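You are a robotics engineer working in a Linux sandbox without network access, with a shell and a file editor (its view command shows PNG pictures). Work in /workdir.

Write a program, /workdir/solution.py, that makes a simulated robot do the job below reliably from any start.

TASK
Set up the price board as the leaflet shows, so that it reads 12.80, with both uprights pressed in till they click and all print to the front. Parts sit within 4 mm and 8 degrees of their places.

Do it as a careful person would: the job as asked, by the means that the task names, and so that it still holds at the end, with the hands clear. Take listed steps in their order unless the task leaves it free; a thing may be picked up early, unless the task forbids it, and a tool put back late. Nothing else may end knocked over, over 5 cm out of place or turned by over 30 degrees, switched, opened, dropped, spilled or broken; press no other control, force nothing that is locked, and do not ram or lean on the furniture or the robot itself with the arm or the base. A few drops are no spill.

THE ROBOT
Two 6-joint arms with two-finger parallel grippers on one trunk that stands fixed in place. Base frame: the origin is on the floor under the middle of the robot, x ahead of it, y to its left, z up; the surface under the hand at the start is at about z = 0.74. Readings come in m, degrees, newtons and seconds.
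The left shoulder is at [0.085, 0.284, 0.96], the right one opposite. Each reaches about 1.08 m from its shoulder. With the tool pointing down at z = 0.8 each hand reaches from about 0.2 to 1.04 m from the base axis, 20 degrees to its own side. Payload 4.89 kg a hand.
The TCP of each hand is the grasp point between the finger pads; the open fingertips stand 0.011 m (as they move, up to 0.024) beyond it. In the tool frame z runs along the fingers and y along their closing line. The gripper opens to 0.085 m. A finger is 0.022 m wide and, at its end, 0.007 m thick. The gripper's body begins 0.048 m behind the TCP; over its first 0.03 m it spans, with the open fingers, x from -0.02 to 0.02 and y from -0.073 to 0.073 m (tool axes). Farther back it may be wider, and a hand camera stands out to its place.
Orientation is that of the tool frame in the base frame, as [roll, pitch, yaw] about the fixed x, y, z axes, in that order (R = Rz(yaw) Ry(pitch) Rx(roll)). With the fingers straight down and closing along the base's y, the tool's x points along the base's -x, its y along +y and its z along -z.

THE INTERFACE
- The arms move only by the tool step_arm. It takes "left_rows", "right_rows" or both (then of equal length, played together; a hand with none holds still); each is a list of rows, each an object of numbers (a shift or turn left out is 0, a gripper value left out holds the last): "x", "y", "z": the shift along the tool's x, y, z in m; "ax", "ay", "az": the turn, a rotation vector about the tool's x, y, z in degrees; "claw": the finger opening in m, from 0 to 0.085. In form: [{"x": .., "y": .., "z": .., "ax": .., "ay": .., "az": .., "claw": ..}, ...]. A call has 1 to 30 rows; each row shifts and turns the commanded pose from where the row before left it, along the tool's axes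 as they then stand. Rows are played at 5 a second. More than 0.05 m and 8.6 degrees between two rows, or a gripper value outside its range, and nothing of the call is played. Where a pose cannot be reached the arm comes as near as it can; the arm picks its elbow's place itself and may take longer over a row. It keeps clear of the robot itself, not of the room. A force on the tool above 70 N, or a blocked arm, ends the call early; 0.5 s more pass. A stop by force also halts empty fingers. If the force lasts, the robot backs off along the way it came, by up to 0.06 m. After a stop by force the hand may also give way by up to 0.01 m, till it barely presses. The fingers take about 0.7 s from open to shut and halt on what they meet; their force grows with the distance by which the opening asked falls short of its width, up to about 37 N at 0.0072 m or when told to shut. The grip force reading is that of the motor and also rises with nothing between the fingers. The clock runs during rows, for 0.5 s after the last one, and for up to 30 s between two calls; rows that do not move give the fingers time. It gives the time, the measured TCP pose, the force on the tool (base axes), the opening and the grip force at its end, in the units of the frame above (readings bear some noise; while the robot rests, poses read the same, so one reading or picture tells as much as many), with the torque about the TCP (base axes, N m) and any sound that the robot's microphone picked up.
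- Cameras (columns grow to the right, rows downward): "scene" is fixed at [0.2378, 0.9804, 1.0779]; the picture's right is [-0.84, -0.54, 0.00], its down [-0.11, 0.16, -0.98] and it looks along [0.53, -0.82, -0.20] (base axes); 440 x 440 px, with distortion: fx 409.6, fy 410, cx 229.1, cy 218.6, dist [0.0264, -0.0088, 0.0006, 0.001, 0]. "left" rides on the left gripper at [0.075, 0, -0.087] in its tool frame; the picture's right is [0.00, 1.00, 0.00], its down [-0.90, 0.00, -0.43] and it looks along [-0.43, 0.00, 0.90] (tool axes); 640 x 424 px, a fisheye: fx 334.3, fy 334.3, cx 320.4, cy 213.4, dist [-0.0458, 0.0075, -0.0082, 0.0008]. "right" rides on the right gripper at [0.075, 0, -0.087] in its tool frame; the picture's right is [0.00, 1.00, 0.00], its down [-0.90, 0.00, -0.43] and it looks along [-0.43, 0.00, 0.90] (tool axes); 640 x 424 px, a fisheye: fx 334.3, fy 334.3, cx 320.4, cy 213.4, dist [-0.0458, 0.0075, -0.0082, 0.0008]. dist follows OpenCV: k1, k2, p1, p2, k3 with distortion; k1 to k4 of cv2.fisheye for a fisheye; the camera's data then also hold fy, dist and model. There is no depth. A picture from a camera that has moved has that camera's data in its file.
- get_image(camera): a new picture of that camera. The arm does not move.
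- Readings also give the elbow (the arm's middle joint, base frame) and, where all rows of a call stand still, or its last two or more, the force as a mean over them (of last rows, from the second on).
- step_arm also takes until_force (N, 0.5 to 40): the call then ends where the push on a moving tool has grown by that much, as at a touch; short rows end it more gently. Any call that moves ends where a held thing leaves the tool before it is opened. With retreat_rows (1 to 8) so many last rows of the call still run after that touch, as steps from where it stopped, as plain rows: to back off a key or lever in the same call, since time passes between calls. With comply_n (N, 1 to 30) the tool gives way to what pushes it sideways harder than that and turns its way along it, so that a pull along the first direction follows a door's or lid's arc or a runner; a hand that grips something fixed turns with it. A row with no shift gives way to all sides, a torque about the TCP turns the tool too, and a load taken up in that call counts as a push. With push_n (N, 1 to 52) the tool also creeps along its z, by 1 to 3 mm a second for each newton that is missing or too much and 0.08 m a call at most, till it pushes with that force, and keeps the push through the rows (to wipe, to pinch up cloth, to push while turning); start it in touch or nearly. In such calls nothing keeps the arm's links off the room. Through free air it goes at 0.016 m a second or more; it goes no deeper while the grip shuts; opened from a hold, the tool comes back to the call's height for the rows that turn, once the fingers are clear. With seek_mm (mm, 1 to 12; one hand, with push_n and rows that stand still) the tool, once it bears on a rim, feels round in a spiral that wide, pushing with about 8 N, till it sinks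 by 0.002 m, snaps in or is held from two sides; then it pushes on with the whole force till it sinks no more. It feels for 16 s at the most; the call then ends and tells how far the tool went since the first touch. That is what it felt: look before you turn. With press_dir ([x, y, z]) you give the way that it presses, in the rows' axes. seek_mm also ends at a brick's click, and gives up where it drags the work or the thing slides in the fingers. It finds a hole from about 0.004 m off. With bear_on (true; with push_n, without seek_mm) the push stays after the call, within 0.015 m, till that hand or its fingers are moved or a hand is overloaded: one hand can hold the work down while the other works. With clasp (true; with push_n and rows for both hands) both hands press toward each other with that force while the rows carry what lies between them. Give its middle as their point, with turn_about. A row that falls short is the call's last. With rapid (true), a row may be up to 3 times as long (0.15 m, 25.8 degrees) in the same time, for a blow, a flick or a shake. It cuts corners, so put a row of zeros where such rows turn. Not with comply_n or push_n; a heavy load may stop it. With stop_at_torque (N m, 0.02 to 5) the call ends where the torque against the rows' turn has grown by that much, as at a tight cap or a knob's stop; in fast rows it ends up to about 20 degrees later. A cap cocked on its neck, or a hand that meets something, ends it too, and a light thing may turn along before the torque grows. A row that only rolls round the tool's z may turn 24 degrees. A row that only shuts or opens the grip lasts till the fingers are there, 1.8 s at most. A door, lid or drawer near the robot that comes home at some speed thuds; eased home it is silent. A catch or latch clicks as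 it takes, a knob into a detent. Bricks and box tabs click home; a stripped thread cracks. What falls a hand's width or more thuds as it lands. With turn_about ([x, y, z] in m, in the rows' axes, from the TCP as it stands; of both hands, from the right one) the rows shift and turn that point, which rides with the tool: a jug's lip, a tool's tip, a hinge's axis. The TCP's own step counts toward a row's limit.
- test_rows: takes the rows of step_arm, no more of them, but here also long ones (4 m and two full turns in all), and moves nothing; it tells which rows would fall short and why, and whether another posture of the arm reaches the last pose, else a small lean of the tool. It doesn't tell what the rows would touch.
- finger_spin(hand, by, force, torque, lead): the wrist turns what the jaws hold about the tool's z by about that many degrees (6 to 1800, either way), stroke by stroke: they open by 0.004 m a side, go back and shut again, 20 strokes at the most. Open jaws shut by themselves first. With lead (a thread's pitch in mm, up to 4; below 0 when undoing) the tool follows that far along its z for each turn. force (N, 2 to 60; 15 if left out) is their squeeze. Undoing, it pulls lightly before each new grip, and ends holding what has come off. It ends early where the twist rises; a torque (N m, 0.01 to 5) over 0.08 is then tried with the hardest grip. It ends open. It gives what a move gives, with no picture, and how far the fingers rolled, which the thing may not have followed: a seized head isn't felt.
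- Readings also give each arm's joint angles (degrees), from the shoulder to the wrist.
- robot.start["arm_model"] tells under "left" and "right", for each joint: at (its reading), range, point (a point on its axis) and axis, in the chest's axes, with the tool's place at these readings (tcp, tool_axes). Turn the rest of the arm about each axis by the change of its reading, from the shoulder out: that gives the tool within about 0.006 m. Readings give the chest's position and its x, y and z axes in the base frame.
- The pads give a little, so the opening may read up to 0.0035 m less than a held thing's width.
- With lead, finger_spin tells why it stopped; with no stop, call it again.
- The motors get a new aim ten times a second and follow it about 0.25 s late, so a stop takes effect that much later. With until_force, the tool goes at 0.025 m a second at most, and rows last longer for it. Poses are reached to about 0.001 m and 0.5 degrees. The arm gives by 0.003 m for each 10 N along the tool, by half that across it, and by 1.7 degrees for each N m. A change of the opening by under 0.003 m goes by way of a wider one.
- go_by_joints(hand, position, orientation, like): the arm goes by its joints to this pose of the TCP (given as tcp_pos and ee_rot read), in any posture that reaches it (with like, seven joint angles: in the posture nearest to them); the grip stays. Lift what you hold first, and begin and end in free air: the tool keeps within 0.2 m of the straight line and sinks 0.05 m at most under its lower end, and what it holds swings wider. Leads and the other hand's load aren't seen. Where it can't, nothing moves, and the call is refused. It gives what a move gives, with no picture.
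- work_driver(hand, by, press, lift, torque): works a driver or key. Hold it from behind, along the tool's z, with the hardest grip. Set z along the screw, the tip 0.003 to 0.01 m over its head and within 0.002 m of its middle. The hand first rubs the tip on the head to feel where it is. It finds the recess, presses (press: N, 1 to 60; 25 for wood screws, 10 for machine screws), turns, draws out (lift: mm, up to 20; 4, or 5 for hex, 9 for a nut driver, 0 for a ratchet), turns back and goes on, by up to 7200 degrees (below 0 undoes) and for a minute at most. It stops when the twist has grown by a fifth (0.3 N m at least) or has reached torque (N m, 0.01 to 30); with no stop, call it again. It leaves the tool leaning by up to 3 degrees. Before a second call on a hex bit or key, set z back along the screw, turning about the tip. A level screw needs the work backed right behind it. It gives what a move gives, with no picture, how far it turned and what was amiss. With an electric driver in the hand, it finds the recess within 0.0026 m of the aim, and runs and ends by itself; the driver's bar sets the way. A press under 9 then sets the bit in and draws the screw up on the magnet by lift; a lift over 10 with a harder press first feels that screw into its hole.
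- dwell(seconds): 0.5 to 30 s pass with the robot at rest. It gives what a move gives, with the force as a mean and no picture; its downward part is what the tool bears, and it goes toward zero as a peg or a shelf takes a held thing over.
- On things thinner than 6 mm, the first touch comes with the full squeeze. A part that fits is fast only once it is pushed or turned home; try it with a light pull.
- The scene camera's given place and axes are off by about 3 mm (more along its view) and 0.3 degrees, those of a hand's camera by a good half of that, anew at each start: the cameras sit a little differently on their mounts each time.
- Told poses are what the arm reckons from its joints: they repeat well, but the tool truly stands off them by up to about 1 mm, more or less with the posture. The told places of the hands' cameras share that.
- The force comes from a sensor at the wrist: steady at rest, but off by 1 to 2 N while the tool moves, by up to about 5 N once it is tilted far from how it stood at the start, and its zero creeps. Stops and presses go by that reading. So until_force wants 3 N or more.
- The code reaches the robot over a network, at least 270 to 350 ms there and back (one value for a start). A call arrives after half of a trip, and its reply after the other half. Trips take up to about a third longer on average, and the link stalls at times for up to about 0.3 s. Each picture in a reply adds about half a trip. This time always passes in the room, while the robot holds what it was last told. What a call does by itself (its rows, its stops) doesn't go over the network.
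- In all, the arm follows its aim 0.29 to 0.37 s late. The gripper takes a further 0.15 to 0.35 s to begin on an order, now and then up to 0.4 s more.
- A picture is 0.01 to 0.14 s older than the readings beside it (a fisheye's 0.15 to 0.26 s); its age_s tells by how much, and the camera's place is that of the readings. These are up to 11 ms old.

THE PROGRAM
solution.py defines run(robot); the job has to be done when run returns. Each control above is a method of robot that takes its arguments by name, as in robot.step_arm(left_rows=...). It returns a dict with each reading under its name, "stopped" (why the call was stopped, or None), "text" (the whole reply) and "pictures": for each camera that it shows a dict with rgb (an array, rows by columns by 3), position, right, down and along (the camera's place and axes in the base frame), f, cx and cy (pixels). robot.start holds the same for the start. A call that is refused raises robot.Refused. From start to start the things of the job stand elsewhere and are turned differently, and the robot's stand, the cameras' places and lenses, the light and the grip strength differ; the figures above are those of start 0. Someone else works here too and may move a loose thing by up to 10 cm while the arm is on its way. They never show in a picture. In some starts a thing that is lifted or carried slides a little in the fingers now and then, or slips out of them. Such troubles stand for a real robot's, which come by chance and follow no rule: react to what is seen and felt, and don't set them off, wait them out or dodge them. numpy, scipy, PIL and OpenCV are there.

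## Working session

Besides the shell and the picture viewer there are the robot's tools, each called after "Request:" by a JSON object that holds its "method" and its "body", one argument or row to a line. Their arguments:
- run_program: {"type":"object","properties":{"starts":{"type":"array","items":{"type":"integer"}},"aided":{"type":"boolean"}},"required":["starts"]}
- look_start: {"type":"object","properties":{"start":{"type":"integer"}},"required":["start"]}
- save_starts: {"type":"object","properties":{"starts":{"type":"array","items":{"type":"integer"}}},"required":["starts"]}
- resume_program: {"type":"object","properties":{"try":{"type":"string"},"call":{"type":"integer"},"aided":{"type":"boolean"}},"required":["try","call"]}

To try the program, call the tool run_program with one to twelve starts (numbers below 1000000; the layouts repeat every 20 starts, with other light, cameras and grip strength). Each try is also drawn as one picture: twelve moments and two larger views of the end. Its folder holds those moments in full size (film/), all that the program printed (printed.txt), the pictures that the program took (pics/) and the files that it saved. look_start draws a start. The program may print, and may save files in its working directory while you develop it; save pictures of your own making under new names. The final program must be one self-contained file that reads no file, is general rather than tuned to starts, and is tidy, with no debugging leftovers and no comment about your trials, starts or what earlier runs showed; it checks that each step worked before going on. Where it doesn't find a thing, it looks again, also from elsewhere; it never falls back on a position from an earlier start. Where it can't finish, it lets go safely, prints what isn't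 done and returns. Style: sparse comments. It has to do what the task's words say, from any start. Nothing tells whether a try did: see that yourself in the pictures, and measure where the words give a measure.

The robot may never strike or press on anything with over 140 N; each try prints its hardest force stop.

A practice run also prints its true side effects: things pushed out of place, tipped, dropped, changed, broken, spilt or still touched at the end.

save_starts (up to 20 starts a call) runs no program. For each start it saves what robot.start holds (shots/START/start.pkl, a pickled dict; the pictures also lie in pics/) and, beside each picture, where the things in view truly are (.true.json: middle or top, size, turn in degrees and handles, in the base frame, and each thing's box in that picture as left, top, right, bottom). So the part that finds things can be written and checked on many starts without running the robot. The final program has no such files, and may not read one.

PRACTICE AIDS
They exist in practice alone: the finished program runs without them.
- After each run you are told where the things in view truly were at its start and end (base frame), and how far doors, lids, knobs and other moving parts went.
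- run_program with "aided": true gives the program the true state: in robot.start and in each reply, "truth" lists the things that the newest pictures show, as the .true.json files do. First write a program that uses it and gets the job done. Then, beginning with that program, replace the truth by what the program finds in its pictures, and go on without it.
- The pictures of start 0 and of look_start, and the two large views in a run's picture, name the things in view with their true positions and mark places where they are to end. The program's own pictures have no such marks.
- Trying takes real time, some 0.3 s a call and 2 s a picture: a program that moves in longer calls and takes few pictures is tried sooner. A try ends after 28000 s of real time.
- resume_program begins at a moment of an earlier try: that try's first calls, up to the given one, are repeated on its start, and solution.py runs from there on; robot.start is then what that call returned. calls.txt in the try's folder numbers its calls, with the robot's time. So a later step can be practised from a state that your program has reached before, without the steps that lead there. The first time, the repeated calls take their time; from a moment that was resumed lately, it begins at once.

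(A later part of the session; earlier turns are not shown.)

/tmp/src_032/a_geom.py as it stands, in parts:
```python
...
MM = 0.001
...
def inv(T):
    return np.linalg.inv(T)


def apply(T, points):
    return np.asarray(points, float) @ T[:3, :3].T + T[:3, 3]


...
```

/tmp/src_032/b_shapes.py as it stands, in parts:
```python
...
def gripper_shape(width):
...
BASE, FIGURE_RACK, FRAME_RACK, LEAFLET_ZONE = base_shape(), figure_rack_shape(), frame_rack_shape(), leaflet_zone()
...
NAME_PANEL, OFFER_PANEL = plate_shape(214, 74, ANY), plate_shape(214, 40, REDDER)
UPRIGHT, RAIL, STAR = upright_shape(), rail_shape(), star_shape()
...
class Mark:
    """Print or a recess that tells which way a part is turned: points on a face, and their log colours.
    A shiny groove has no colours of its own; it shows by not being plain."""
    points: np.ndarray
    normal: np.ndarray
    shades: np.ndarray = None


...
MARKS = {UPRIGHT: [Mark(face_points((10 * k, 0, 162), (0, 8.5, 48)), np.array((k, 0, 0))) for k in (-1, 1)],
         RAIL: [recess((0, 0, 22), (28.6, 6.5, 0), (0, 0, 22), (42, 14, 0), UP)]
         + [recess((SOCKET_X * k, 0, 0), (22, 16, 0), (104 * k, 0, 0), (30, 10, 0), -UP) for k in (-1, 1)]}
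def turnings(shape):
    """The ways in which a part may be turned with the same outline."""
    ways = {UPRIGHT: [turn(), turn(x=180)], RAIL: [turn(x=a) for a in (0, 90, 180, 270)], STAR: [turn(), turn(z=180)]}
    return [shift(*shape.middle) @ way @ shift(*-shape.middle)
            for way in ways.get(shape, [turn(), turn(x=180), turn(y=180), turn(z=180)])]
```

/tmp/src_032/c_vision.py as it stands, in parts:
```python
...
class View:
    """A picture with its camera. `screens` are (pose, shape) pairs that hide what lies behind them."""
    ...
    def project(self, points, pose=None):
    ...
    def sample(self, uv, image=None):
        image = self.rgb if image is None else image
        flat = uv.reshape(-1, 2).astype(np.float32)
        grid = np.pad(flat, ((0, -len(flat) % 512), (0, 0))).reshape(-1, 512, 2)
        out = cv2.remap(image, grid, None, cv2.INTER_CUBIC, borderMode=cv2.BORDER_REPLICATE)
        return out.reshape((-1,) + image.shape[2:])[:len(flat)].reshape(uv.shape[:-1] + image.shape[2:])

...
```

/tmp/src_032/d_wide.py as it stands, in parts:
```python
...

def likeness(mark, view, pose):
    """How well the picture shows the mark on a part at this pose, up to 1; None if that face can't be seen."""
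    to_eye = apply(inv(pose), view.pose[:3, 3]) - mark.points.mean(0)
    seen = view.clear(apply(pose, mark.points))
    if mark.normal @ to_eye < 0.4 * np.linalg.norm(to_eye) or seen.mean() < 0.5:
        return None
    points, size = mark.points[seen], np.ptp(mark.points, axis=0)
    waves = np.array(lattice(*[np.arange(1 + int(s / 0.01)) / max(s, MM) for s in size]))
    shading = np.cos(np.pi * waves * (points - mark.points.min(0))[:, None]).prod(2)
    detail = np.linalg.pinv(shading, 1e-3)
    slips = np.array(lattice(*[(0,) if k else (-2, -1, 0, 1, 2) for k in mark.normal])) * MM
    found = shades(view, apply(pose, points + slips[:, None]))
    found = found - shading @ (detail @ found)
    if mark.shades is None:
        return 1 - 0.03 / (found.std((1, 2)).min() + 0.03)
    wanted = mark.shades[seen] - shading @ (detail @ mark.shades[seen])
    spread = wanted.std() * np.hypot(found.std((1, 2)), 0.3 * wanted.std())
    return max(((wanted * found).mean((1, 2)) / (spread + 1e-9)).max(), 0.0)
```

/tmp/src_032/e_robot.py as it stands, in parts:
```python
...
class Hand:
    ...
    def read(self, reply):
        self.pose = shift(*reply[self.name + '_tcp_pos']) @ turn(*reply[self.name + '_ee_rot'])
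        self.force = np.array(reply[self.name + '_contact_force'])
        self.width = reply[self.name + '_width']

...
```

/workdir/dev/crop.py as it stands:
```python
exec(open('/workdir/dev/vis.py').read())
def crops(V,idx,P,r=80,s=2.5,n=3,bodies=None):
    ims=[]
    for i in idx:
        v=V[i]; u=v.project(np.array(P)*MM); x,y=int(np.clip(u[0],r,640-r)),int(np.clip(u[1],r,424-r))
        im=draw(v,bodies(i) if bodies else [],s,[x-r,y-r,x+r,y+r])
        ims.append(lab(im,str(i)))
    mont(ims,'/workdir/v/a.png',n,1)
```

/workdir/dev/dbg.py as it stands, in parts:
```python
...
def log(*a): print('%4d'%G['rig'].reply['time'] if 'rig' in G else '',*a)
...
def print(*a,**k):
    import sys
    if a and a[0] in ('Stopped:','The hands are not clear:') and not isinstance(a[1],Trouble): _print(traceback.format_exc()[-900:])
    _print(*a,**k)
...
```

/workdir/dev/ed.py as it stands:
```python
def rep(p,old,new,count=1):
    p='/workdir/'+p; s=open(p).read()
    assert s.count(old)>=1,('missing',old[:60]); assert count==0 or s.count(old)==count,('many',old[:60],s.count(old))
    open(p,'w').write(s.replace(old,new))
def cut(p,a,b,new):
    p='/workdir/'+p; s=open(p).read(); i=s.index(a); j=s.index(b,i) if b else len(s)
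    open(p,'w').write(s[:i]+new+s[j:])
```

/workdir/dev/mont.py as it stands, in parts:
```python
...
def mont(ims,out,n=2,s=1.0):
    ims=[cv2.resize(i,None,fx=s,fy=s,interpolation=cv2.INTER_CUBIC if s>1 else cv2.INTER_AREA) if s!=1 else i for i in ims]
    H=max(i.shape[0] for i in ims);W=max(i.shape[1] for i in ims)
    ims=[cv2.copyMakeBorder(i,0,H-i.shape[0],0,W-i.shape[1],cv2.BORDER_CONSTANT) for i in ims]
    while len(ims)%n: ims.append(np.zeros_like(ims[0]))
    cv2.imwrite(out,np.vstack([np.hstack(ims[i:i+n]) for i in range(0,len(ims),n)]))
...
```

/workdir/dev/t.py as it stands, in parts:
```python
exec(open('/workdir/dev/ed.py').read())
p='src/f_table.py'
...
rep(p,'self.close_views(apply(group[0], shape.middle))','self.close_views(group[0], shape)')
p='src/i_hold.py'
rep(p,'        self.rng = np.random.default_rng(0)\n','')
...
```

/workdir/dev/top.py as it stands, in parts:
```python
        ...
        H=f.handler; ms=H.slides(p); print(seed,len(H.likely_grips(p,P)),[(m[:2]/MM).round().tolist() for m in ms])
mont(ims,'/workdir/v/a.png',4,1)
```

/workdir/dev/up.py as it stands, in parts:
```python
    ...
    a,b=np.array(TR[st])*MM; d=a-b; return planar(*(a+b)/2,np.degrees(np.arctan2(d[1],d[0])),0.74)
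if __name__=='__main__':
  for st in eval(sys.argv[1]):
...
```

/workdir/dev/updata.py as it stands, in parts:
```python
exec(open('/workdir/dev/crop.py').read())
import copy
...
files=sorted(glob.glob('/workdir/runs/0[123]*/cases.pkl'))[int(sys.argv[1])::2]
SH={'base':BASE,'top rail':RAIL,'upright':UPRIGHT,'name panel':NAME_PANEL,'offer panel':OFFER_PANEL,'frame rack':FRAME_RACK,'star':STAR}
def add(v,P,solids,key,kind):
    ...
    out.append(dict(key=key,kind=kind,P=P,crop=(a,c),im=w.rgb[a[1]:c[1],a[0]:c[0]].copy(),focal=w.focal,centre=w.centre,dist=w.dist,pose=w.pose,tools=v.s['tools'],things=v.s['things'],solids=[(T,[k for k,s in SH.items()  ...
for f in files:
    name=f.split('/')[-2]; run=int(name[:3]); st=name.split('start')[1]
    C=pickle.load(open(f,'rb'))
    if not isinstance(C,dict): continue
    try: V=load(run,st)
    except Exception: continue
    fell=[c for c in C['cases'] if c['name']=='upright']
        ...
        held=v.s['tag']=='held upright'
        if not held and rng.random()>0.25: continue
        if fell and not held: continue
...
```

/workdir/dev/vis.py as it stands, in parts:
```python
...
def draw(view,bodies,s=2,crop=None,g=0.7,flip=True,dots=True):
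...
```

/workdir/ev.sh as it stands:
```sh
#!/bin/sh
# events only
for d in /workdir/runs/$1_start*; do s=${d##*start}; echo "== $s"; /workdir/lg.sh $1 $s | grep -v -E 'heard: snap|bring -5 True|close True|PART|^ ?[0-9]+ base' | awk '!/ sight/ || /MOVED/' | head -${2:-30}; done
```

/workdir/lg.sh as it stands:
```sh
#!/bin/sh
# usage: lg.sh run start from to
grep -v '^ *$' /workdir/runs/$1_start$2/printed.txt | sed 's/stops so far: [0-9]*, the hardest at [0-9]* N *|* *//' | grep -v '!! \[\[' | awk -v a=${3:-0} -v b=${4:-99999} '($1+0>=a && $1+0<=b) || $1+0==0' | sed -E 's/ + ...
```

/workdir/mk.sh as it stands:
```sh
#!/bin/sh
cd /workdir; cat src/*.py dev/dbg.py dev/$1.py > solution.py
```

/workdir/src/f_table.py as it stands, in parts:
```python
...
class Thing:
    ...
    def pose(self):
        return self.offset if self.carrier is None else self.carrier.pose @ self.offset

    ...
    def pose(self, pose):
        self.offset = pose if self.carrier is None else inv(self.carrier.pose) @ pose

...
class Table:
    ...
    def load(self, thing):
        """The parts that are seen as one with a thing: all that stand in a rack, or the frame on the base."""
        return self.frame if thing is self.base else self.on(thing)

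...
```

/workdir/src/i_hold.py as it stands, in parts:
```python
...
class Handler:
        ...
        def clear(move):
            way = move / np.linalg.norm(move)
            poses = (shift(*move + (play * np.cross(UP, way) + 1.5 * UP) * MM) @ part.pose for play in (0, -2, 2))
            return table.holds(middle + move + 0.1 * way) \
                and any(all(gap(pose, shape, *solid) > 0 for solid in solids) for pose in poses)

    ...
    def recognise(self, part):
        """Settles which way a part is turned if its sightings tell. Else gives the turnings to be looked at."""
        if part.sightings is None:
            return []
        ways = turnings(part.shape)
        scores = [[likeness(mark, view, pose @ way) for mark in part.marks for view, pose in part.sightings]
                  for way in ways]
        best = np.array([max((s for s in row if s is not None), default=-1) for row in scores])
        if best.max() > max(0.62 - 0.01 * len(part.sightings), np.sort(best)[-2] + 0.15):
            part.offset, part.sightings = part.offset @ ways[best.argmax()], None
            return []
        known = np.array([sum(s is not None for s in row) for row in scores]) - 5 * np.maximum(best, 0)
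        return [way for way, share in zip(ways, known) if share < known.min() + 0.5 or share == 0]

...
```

```bash
cd /workdir && export OMP_NUM_THREADS=1 OPENBLAS_NUM_THREADS=1; sleep 30; tail -n 2 /tmp/u0.txt; pkill -f updata; python3 - <<'EOF'
exec(open('dev/ed.py').read())
rep('dev/updata.py',"    try: V=load(run,st)\n","    try: V=Lazy(f.replace('cases','shots'))\n")
rep('dev/updata.py',"for f in files:\n","""class Lazy:
    def __init__(s,f): s.S=pickle.load(open(f,'rb'))
    def __len__(s): return len(s.S)
    def __getitem__(z,i):
        s=z.S[i]; v=View(dict(rgb=s['rgb'],f=s['focal'][0],fy=s['focal'][1],cx=s['centre'][0],cy=s['centre'][1],dist=s['dist'],model='fisheye'),s['pose'],[(T,gripper_shape(w)) for T,w in s['tools'].values()]); v.s=s; return v
for f in files:
    V=None
""")
rep('dev/updata.py',"rng.random()>0.25","rng.random()>0.6")
EOF
(timeout 500 python3 dev/updata.py 0 > /tmp/u0.txt 2>&1 &); timeout 500 python3 dev/updata.py 1 > /tmp/u1.txt 2>&1; sleep 15; tail -n 3 /tmp/u0.txt /tmp/u1.txt
```

```text
033_start214 174
033_start217 178
==> /tmp/u0.txt <==
033_start210 332
033_start214 359
033_start217 370

==> /tmp/u1.txt <==
033_start213 317
033_start216 331
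033_start218 343
```

```bash
cd /workdir && export OMP_NUM_THREADS=1 OPENBLAS_NUM_THREADS=1; sleep 5; cat > dev/upeval.py <<'EOF'
exec(open('/workdir/dev/crop.py').read())
SH={'base':BASE,'top rail':RAIL,'upright':UPRIGHT,'name panel':NAME_PANEL,'offer panel':OFFER_PANEL,'frame rack':FRAME_RACK,'star':STAR}
D=pickle.load(open('/tmp/updata0.pkl','rb'))+pickle.load(open('/tmp/updata1.pkl','rb'))
def mk(d,solids=True):
    im=np.zeros((424,640,3),np.uint8); a,c=d['crop']; im[a[1]:c[1],a[0]:c[0]]=d['im']
    return View(dict(rgb=im,f=d['focal'][0],fy=d['focal'][1],cx=d['centre'][0],cy=d['centre'][1],dist=d['dist'],model='fisheye'),d['pose'],[(T,gripper_shape(w)) for T,w in d['tools'].values()]+[(T,SH[n]) for T,n in d['solids']]*solids)
def table(fn):
    R=[]
    for k,d in enumerate(D):
        v=mk(d)
        for wi,w in enumerate(turnings(UPRIGHT)):
            for m in MARKS[UPRIGHT]:
                s=fn(m,v,d['P']@w)
                if s is not None:
                    e=apply(inv(d['P']@w),v.pose[:3,3])-m.points.mean(0); R.append((k,wi,s,m.normal@e/np.linalg.norm(e),np.linalg.norm(e),m.normal[0]))
    return np.array(R)
def rep(R):
    for kind in ('stand','held','fall'):
        for wi in (0,1):
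            s=np.array([r[2] for r in R if r[1]==wi and D[int(r[0])]['kind']==kind])
            if len(s): print(kind,wi,len(s),np.percentile(s,[0,1,5,25,50,75,95,99,100]))
def ridge(m,v,P,blur=0.5,half=5.4):
    if likeness(m,v,P) is None: return None
    ys=np.arange(-half,half+0.01,0.6); zs=np.arange(138,186,1.5)
    pts=np.array([[(10*m.normal[0],y,z) for y in ys] for z in zs])*MM; W=apply(P,pts)
    seen=v.clear(W.reshape(-1,3)).reshape(W.shape[:2]).all(1)
    if seen.mean()<0.4: return None
    L=np.log(np.maximum(v.sample(v.project(W[seen])),0)+15).mean(2)
    L=gaussian_filter1d(gaussian_filter1d(L,3,axis=0,mode='nearest'),blur/0.6,axis=1,mode='nearest')
    def dip(L): return (np.minimum(np.maximum.accumulate(L,1),np.maximum.accumulate(L[:,::-1],1)[:,::-1])-L).max(1)
    return np.median(dip(L)),np.median(dip(-L))
if __name__=='__main__':
    R=table(likeness); rep(R)
    f=lambda x:x/(x+0.05)
    for half in (4.2,5.4):
        print(half); rep(table(lambda m,v,P:(lambda r:None if r is None else f(r[0]))(ridge(m,v,P,0.5,half))))
EOF
python3 dev/upeval.py
```

```text
stand 0 474 [0.7  0.71 0.77 0.81 0.84 0.87 0.89 0.9  0.91]
stand 1 622 [0.1  0.12 0.18 0.33 0.44 0.54 0.58 0.59 0.83]
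held 0 28 [0.61 0.62 0.68 0.78 0.82 0.85 0.89 0.89 0.89]
held 1 28 [0.09 0.11 0.14 0.23 0.3  0.34 0.44 0.44 0.45]
fall 0 6 [0.84 0.84 0.85 0.85 0.87 0.88 0.89 0.9  0.9 ]
fall 1 7 [0.28 0.29 0.31 0.39 0.53 0.7  0.75 0.77 0.77]
4.2
stand 0 469 [0.12 0.85 0.92 0.94 0.95 0.95 0.96 0.97 0.97]
stand 1 622 [0.   0.   0.   0.01 0.05 0.12 0.23 0.38 0.81]
held 0 28 [0.4  0.45 0.59 0.87 0.9  0.92 0.94 0.94 0.94]
held 1 28 [0.   0.   0.   0.01 0.04 0.12 0.22 0.29 0.32]
fall 0 6 [0.91 0.91 0.91 0.92 0.93 0.95 0.96 0.96 0.96]
fall 1 7 [0.   0.   0.   0.   0.05 0.17 0.25 0.25 0.25]
5.4
stand 0 468 [0.69 0.84 0.92 0.94 0.95 0.95 0.96 0.97 0.97]
stand 1 622 [0.   0.   0.03 0.13 0.22 0.3  0.4  0.52 0.81]
held 0 28 [0.49 0.53 0.64 0.87 0.9  0.92 0.94 0.94 0.94]
held 1 28 [0.   0.   0.   0.02 0.07 0.13 0.21 0.29 0.32]
fall 0 6 [0.91 0.91 0.91 0.92 0.93 0.95 0.96 0.96 0.96]
fall 1 7 [0.   0.01 0.07 0.24 0.27 0.47 0.51 0.52 0.53]
```

```bash
cd /workdir && export OMP_NUM_THREADS=1 OPENBLAS_NUM_THREADS=1; cat > /tmp/a.py <<'EOF'
__name__='x'
exec(open('/workdir/dev/upeval.py').read())
f=lambda x:x/(x+0.1)
for half in (4.2,4.8):
  R=table(lambda m,v,P:(lambda r:None if r is None else f(max(r)))(ridge(m,v,P,0.5,half))); rep(R)
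bad=[r for r in R if (r[1]==0 and r[2]<0.62) or (r[1]==1 and r[2]>0.4)]
ims=[]
for r in bad[:12]:
    d=D[int(r[0])]; v=mk(d); print(d['key'],d['kind'],r[1:]); a,c=d['crop']
    im=draw(v,[],2,[a[0],a[1],c[0],c[1]],flip=False).copy()
    for z in (138,186):
        u=(v.project(apply(d['P']@turnings(UPRIGHT)[int(r[1])],np.array([10*r[5],0,z])*MM))+0.5-a)*2; cv2.circle(im,tuple(int(x) for x in u),3,(0,255,255),1)
    k=min(420/im.shape[0],420/im.shape[1],1.5); ims.append(lab(cv2.resize(im,None,fx=k,fy=k),'%d %.2f'%(r[1],r[2])))
mont(ims,'/workdir/v/a.png',4,1)
EOF
python3 /tmp/a.py
```

```text
stand 0 469 [0.47 0.73 0.85 0.88 0.9  0.91 0.93 0.93 0.94]
stand 1 622 [0.   0.   0.   0.01 0.04 0.07 0.16 0.24 0.68]
held 0 28 [0.49 0.53 0.62 0.77 0.82 0.85 0.89 0.89 0.89]
held 1 28 [0.   0.   0.   0.01 0.03 0.09 0.12 0.17 0.19]
fall 0 6 [0.84 0.84 0.84 0.86 0.88 0.91 0.92 0.92 0.92]
fall 1 7 [0.   0.   0.01 0.04 0.07 0.11 0.14 0.14 0.14]
stand 0 468 [0.47 0.73 0.85 0.88 0.9  0.91 0.93 0.94 0.94]
stand 1 622 [0.   0.   0.01 0.05 0.08 0.12 0.2  0.28 0.68]
held 0 28 [0.5  0.53 0.62 0.77 0.82 0.85 0.89 0.89 0.89]
held 1 28 [0.   0.   0.   0.01 0.04 0.13 0.18 0.21 0.22]
fall 0 6 [0.84 0.84 0.84 0.86 0.88 0.91 0.92 0.92 0.92]
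fall 1 7 [0.   0.   0.01 0.06 0.11 0.19 0.21 0.22 0.22]
('016_start3', 149) held [0.   0.5  0.86 0.22 1.  ]
('016_start3', 151) held [0.   0.61 0.81 0.24 1.  ]
('017_start37', 120) stand [0.   0.56 0.72 0.21 1.  ]
('027_start28', 113) stand [ 0.    0.6   0.71  0.32 -1.  ]
('014_start0', 85) stand [ 1.    0.68  0.95  0.25 -1.  ]
('018_start24', 125) stand [ 0.    0.47  0.82  0.33 -1.  ]
('024_start24', 118) stand [1.   0.49 0.41 0.3  1.  ]
```

View /workdir/v/a.png

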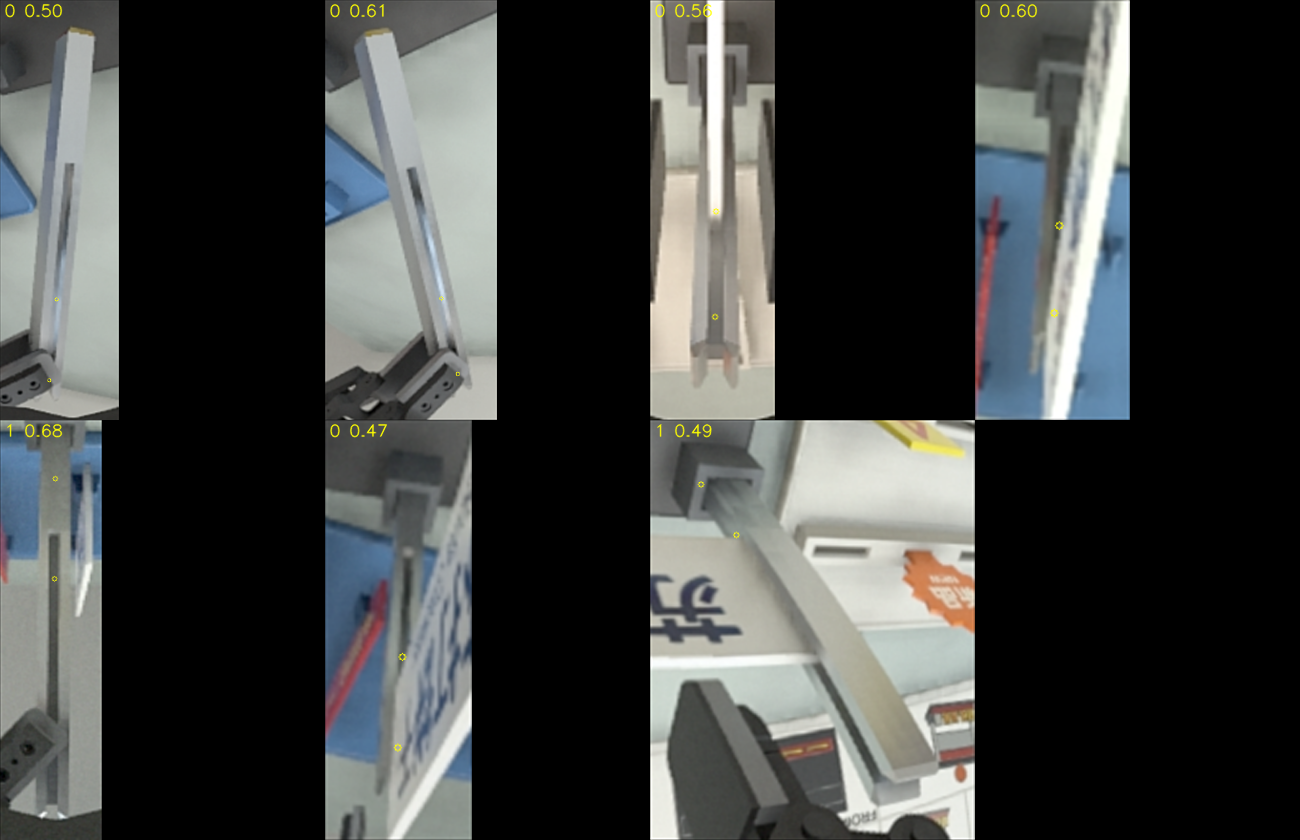

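```bash
cd /workdir && export OMP_NUM_THREADS=1 OPENBLAS_NUM_THREADS=1; python3 - <<'EOF'
exec(open('dev/ed.py').read())
rep('src/d_wide.py','''def likeness(mark, view, pose):''','''def streak(view, points):
    """How plainly a dark or a bright line runs along a strip of points (across by lengthwise), up to 1."""
    levels = np.log(np.maximum(view.sample(view.project(points)), 0) + 15).mean(2)
    levels = gaussian_filter1d(levels, 4, axis=1, mode='nearest')
    dips = [np.minimum(np.maximum.accumulate(v), np.maximum.accumulate(v[::-1])[::-1]) - v for v in (levels, -levels)]
    depth = np.median(np.max(dips, axis=1), axis=1).max()
    return depth / (depth + 0.07)


def likeness(mark, view, pose):''')
rep('src/d_wide.py','''    points, size = mark.points[seen], np.ptp(mark.points, axis=0)
''','''    if mark.shades is None:
        across = len(np.unique(mark.points[:, 1]))
        strip = mark.points.reshape(across, -1, 3)[:, seen.reshape(across, -1).all(0)]
        return streak(view, apply(pose, strip)) if strip.shape[1] > 12 else None
    points, size = mark.points[seen], np.ptp(mark.points, axis=0)
''')
rep('src/d_wide.py','''    if mark.shades is None:
        return 1 - 0.03 / (found.std((1, 2)).min() + 0.03)
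''','')
rep('src/b_shapes.py',"it shows by not being plain.","it shows as a streak.")
rep('src/i_hold.py',"for mark in part.marks for view, pose in part.sightings]","for mark in part.marks for view, pose in part.sightings[-8:]]")
EOF
awk 'length>120' src/*.py; cat > /tmp/a.py <<'EOF'
__name__='x'
exec(open('/workdir/dev/upeval.py').read())
rep(table(likeness))
EOF
python3 /tmp/a.py
```

```text
stand 0 473 [0.6  0.8  0.89 0.92 0.93 0.94 0.95 0.95 0.96]
stand 1 622 [0.   0.   0.   0.04 0.08 0.13 0.24 0.33 0.73]
held 0 28 [0.6  0.63 0.71 0.83 0.87 0.89 0.92 0.92 0.92]
held 1 28 [0.   0.   0.   0.02 0.06 0.17 0.2  0.23 0.25]
fall 0 6 [0.89 0.89 0.89 0.9  0.92 0.94 0.94 0.94 0.94]
fall 1 7 [0.   0.   0.02 0.06 0.14 0.23 0.28 0.29 0.29]
```

```bash
cd /workdir && cat dev/e9.py; echo ------; cat dev/e10.py; ./ev.sh 033 | head -80
```

```text
# practice only: lets each listed part go once while it is carried to its seat
DROP=dict(parts=None,done=set(),rng=None,now=False,share=(0.25,0.95))
@wrapm(Fitter,'line_up')
def _(old,self,job,attempt):
    if DROP['rng'] is None: DROP['rng']=np.random.default_rng(int(self.rig.robot.start.get('pictures',{}).get('left',{}).get('f',1)*1e3)%100000+DROP.get('seed',0))
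    DROP['now']=id(job) not in DROP['done'] and (DROP['parts'] is None or any(k in job.part.name for k in DROP['parts'])); DROP['done'].add(id(job))
    return old(self,job,attempt)
@wrapm(Rig,'play')
def _(old,self,paths,**o):
    h=list(paths)[0]
    if DROP['now'] and h.holds and len(paths)==1:
        DROP['now']=False; p=paths[h]; k=max(1,int(len(p)*DROP['rng'].uniform(*DROP['share'])))
        old(self,{h:p[:k]}); w=h.holds; h.holds=0; h.claw=w+0.004; old(self,{h:p[k:k+2]+[p[min(k+1,len(p)-1)]]}); log('DROP at',f1(h.pose[:3,3]/MM))
        h.claw=0.0; old(self,{h:[h.aim]}); h.holds=w; self.check_holds(); return old(self,{h:p[k+2:] or p[-1:]})
    return old(self,paths,**o)
@wrapm(Fitter,'fit_part')
def _(old,self,job):
    try: old(self,job)
    except Trouble:
        log('FAILED',job.part.name); self.table.doubts=[]
        if self.handler.holder(job.part) or job.clicks or job.part is self.table.rail or job.part is self.table.name_panel: raise
------
# practice only: lets each listed part go once while it is carried to its seat
DROP=dict(parts=None,done=set(),rng=None,now=False,share=(0.25,0.95))
@wrapm(Fitter,'line_up')
def _(old,self,job,attempt):
    if DROP['rng'] is None: DROP['rng']=np.random.default_rng(int(self.rig.robot.start.get('pictures',{}).get('left',{}).get('f',1)*1e3)%100000+DROP.get('seed',0))
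    DROP['now']=id(job) not in DROP['done'] and (DROP['parts'] is None or any(k in job.part.name for k in DROP['parts'])); DROP['done'].add(id(job))
    return old(self,job,attempt)
@wrapm(Rig,'play')
def _(old,self,paths,**o):
    h=list(paths)[0]
    if DROP['now'] and h.holds and len(paths)==1:
        DROP['now']=False; p=paths[h]; k=max(1,int(len(p)*DROP['rng'].uniform(*DROP['share'])))
        old(self,{h:p[:k]}); w=h.holds; h.holds=0; h.claw=w+0.004; old(self,{h:p[k:k+2]+[p[min(k+1,len(p)-1)]]}); log('DROP at',f1(h.pose[:3,3]/MM))
        h.claw=0.0; old(self,{h:[h.aim]}); h.holds=w; self.check_holds(); return old(self,{h:p[k+2:] or p[-1:]})
    return old(self,paths,**o)
@wrapm(Fitter,'fit_part')
def _(old,self,job):
    try: old(self,job)
    except Trouble:
        log('FAILED',job.part.name); self.table.doubts=[]
        if self.handler.holder(job.part) or job.clicks or job.part is self.table.rail or job.part is self.table.name_panel: raise
DROP['parts']=['panel','rail','star']; DROP['seed']=1; DROP['share']=(0.1,0.95)
== 200
 449 sight #86 ba 0.93/126 up 0.87/33 L-1.00 MOVED [1.1 -2.2 0.6 0.1 -0.4 -0.1] at [0.5 -2.1 149.5 -0.1 -0.5 0.2]
 457 sight #88 ba 0.92/161 up 0.93/57 L-1.00 MOVED [-0.1 -1.8 2.6 -0.2 -0.0 -0.1] at [-0.5 -1.3 39.7 -0.1 -0.1 0.0]
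 514 sight #99 ba 0.83/183 up 0.89/31 L-1.00 MOVED [0.0 -6.2 4.1 -2.4 0.2 -0.0] at [-1.0 -6.9 150.5 -2.1 -0.1 0.4]
 795 sight #159 ba 0.84/249 st 0.68/25 L0.82 MOVED [-0.8 2.1 -0.2 1.7 0.4 0.5] at [-0.5 1.5 27.9 1.7 0.2 0.9]
 830 final un 0.89/0.3 ti 0.86/0.6 ti 0.83/0.3 ti 0.86/0.6 ti 0.75/0.7 na 1.00/1.4 of 1.00/1.3 st 0.69/1.1
The price board is set up.
 839 cpu 87
== 201
 499 sight #98 ba 0.87/185 up 0.92/35 L-1.00 MOVED [1.1 -2.9 1.2 -0.6 -0.3 -0.1] at [-2.5 -1.9 147.9 -0.6 -0.6 -0.1]
 794 bring -5 False [0.1 0.9 0.5 0.4 0.1 0.1]
 800 sight #162 ba 0.81/243 st 0.72/18 L0.93 MOVED [-0.3 1.2 -0.4 -3.2 0.6 0.3] at [-0.3 2.6 0.1 -3.0 0.6 0.4]
 815 final un 0.89/0.9 ti 0.75/0.6 ti 0.67/0.4 ti 0.81/0.3 ti 0.75/0.5 na 0.98/1.9 of 1.00/2.9 st 0.69/1.0
The price board is set up.
 823 cpu 86
== 210
 118 sight #24 ba 0.87/251 un 0.77/37 L0.88 MOVED [-0.1 -0.0 -0.2 2.4 -0.1 0.4] at [0.2 0.1 0.5 2.6 -0.3 0.0]
 232 sight #48 ba 0.74/213 ti 0.68/25 L-1.00 MOVED [-1.3 -0.0 -2.2 -0.0 2.1 0.0] at [-1.0 -0.3 4.4 -0.3 2.1 -0.1]
 410 sight #85 ba 0.87/149 up 0.92/56 L-1.00 MOVED [0.0 -0.9 2.5 0.2 0.0 0.1] at [0.5 -1.9 40.5 -0.0 -0.2 -0.1]
 466 sight #96 ba 0.85/181 up 0.92/35 L-1.00 MOVED [-0.4 -2.4 2.5 -0.5 0.3 -0.0] at [-1.8 0.2 150.2 -0.5 0.3 -0.4]
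 474 sight #98 ba 0.85/164 up 0.97/65 L-1.00 MOVED [-0.1 -0.0 2.0 0.8 0.1 0.2] at [-0.7 0.7 40.1 0.5 0.2 -0.1]
 527 sight #109 ba 0.78/185 na 0.93/63 L0.94 MOVED [2.1 0.2 -4.2 0.0 -3.2 -0.1] at [1.9 -0.1 172.1 0.5 -2.8 -0.5]
 687 bring -5 False [0.1 0.2 0.7 0.1 0.0 0.3]
 731 sight #152 ba 0.87/250 st 0.67/22 L0.92 MOVED [0.9 -0.4 -26.8 -1.4 0.1 -0.5] at [0.4 -2.9 42.8 -1.2 0.1 -0.9]
 765 final un 0.89/0.4 ti 0.79/0.5 ti 0.70/0.3 ti 0.89/0.2 ti 0.82/0.4 na 1.00/1.2 of 1.00/1.9 st 0.69/1.0
The price board is set up.
 774 cpu 84
== 213
 178 bring -5 False [0.3 0.1 0.1 -0.1 -0.3 -0.2]
 247 sight #49 ba 0.76/240 ti 0.69/33 L0.88 MOVED [-0.1 0.1 0.8 2.0 0.2 0.4] at [-0.6 -0.0 0.5 1.6 0.5 0.4]
 412 sight #82 ba 0.90/124 up 0.92/35 L-1.00 MOVED [0.9 -2.4 1.6 1.9 -0.2 -0.0] at [-0.1 -2.3 149.4 1.7 0.0 0.3]
 420 sight #84 ba 0.93/162 up 0.94/58 L-1.00 MOVED [-0.2 -1.2 2.0 -2.1 -0.0 -0.1] at [-0.8 -1.7 40.2 -2.2 -0.1 -0.4]
 478 sight #95 ba 0.86/189 up 0.97/37 L-1.00 MOVED [1.2 -2.8 2.0 -0.4 -0.5 -0.0] at [-0.1 -3.8 151.2 -0.6 -0.3 0.2]
 486 sight #97 ba 0.85/171 up 0.95/59 L-1.00 MOVED [-0.1 -0.7 2.1 -0.1 0.0 -0.4] at [-1.7 -1.1 40.6 -0.4 0.1 -0.6]
 754 sight #155 ba 0.85/218 st 0.62/28 L0.89 MOVED [1.3 -2.9 0.6 -1.9 1.7 -0.9] at [0.8 -3.1 28.6 -1.9 2.0 -0.9]
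 789 final un 0.89/0.5 ti 0.89/0.8 ti 0.77/1.0 ti 0.82/0.1 ti 0.79/0.3 na 0.98/1.8 of 1.00/2.1 st 0.75/1.8
The price board is set up.
 797 cpu 88
== 214
 400 sight #82 ba 0.92/133 up 0.97/37 L-1.00 MOVED [0.1 -3.4 2.8 -0.7 0.1 0.0] at [0.5 -3.2 149.8 -1.0 0.0 0.1]
 408 sight #84 ba 0.93/152 up 0.97/62 L-1.00 MOVED [-0.0 -0.6 2.2 0.1 0.0 -0.1] at [0.6 -1.5 40.5 0.0 0.3 0.1]
 465 !! heard: thud | stopped in row 26 (right hand): the held thing left the tool [[672.0, 334.0, 886.0, 85.3], [683.0, 212.0, 1099.0, 0.0]]
 465 TROUBLE a part slipped out of the right hand
 503 pin #99 up 0.90/284 region 1.15 1.05 [804.7 177.3 755.7]
 503 found [804.7 177.3 755.7] up [-0.0, 1.0, -0.08] 17s
 503 recognise 1 [[0.84], [0.76, 0.7, 0.69]]
 534 recognise 1 [[0.84], [0.76, 0.7, 0.69]]
 542 meet 128 4 [(array([833.3, -71.6, 965.1]), array([0.1, -0.6, -0.8])), (array([865.3, -149.5, 1095.5]), array([0.1, 0.3, -0.9]))] 0s
 542 held #103 up 0.97/85 L0.82 [-0.5 -0.4 1.1 0.2 0.1 0.2]
 542 recognise 1 [[0.84, 0.82], [0.76, 0.7, 0.24, 0.69]]
 555 meet 128 1 [(array([758.9, 155. , 960.9]), array([0.6, -0.7, -0.5])), (array([780.6, 69.4, 1098.5]), array([0.3, 0.6, -0.8]))] 0s
 555 held #105 up 0.95/86 L0.82 [-0.0 -1.0 0.7 -0.1 -0.0 0.1]
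 555 recognise 1 [[0.84, 0.82, 0.82], [0.76, 0.7, 0.24, 0.33, 0.69]]
 568 meet 128 29 [(array([830.8, 113.8, 883.4]), array([0.6, -0.5, -0.7])), (array([832.1, 2.8, 995.3]), array([0.4, 0.7, -0.6]))] 0s
 568 held #107 up 0.98/82 L0.86 [0.1 0.3 -0.2 -0.0 -0.1 0.2]
 568 recognise 1 [[0.84, 0.82, 0.82, 0.86], [0.76, 0.7, 0.24, 0.33, 0.24, 0.69]]
 581 meet 128 3 [(array([834.8, 33.3, 954.3]), array([-0.1, -0.5, -0.9])), (array([770.2, -25.3, 1050.8]), array([0.7, 0. , -0.7]))] 0s
 581 held #109 up 0.91/74 L0.82 [0.3 0.5 0.5 0.0 -0.1 0.0]
 581 recognise 1 [[0.84, 0.82, 0.82, 0.86, 0.82], [0.76, 0.7, 0.24, 0.33, 0.24, 0.69]]
 594 meet 128 25 [(array([709.2, 104.3, 939.4]), array([-0. , -0.7, -0.8])), (array([731. , 5.6, 1058.5]), array([0.3, 0.4, -0.9]))] 0s
 594 held #111 up 0.94/79 L0.81 [-0.4 0.0 -0.6 0.1 0.1 0.0]
 594 recognise 1 [[0.84, 0.82, 0.82, 0.86, 0.82, 0.81], [0.76, 0.7, 0.24, 0.33, 0.24, 0.34, 0.69]]
 594 TROUBLE it cannot be seen which way the upright is turned
 594 recognise 1 [[0.84, 0.82, 0.82, 0.86, 0.82, 0.81], [0.76, 0.7, 0.24, 0.33, 0.24, 0.34, 0.69]]
 607 meet 128 7 [(array([778.8, 173.4, 958.9]), array([-0.1, -0.1, -1. ])), (array([710.7, 89.5, 1016.3]), array([0.8, 0.3, -0.6]))] 0s
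 607 held #113 up 0.92/73 L0.83 [0.3 0.3 0.5 -0.1 0.1 0.0]
 607 recognise 2 [[0.84, 0.82, 0.82, 0.86, 0.82, 0.81, 0.83], [0.76, 0.7, 0.24, 0.33, 0.24, 0.34, 0.69]]
 621 meet 256 153 [(array([605.8, 134.7, 895.2]), array([-0. , -0.6, -0.8])), (array([547.9, 82.7, 1003.7]), array([0. , 0.4, -0.9]))] 0s
 621 held #115 up 0.96/90 L0.85 [-0.6 -0.0 -0.3 0.1 0.2 0.1]
== 216
 406 sight #84 ba 0.83/146 up 0.97/60 L-1.00 MOVED [0.4 -2.1 2.6 -0.6 0.0 0.3] at [-0.6 -1.3 40.0 -0.6 0.3 0.2]
 463 sight #95 ba 0.86/192 up 0.89/34 L-1.00 MOVED [0.3 -2.9 2.6 -0.8 -0.0 -0.0] at [-0.4 -1.4 151.2 -0.7 0.4 -0.0]
 729 sight #151 ba 0.77/227 st 0.58/19 L0.88 MOVED [2.4 1.6 0.3 -0.0 -1.9 0.1] at [2.9 2.7 69.8 0.2 -2.0 0.1]
 734 sight #153 ba 0.82/235 st 0.69/22 L0.89 MOVED [0.4 -2.4 0.6 -1.8 1.7 -0.6] at [0.5 -3.0 29.5 -1.7 1.8 -0.6]
 768 final un 0.89/0.4 ti 0.75/0.7 ti 0.67/0.2 ti 0.75/0.3 ti 0.75/0.4 na 0.98/2.0 of 1.00/2.2 st 0.75/1.7
The price board is set up.
 777 cpu 85
== 217
 244 sight #48 ba 0.78/218 ti 0.72/29 L-1.00 MOVED [-0.8 -0.1 -2.6 -0.1 1.9 -0.0] at [-0.5 -0.4 4.7 -0.2 1.8 0.3]
 248 bring -5 False [-0.7 0.2 -1.5 -0.2 0.5 -0.2]
```

```bash
cd /workdir && cp dev/e9.py dev/e14.py && echo "DROP['seed']=2; DROP['share']=(0.1,0.95); DROP['parts']=['upright','panel','rail','star','unit','tile 1']" >> dev/e14.py && ./mk.sh e14
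```

```text
(no output)
```

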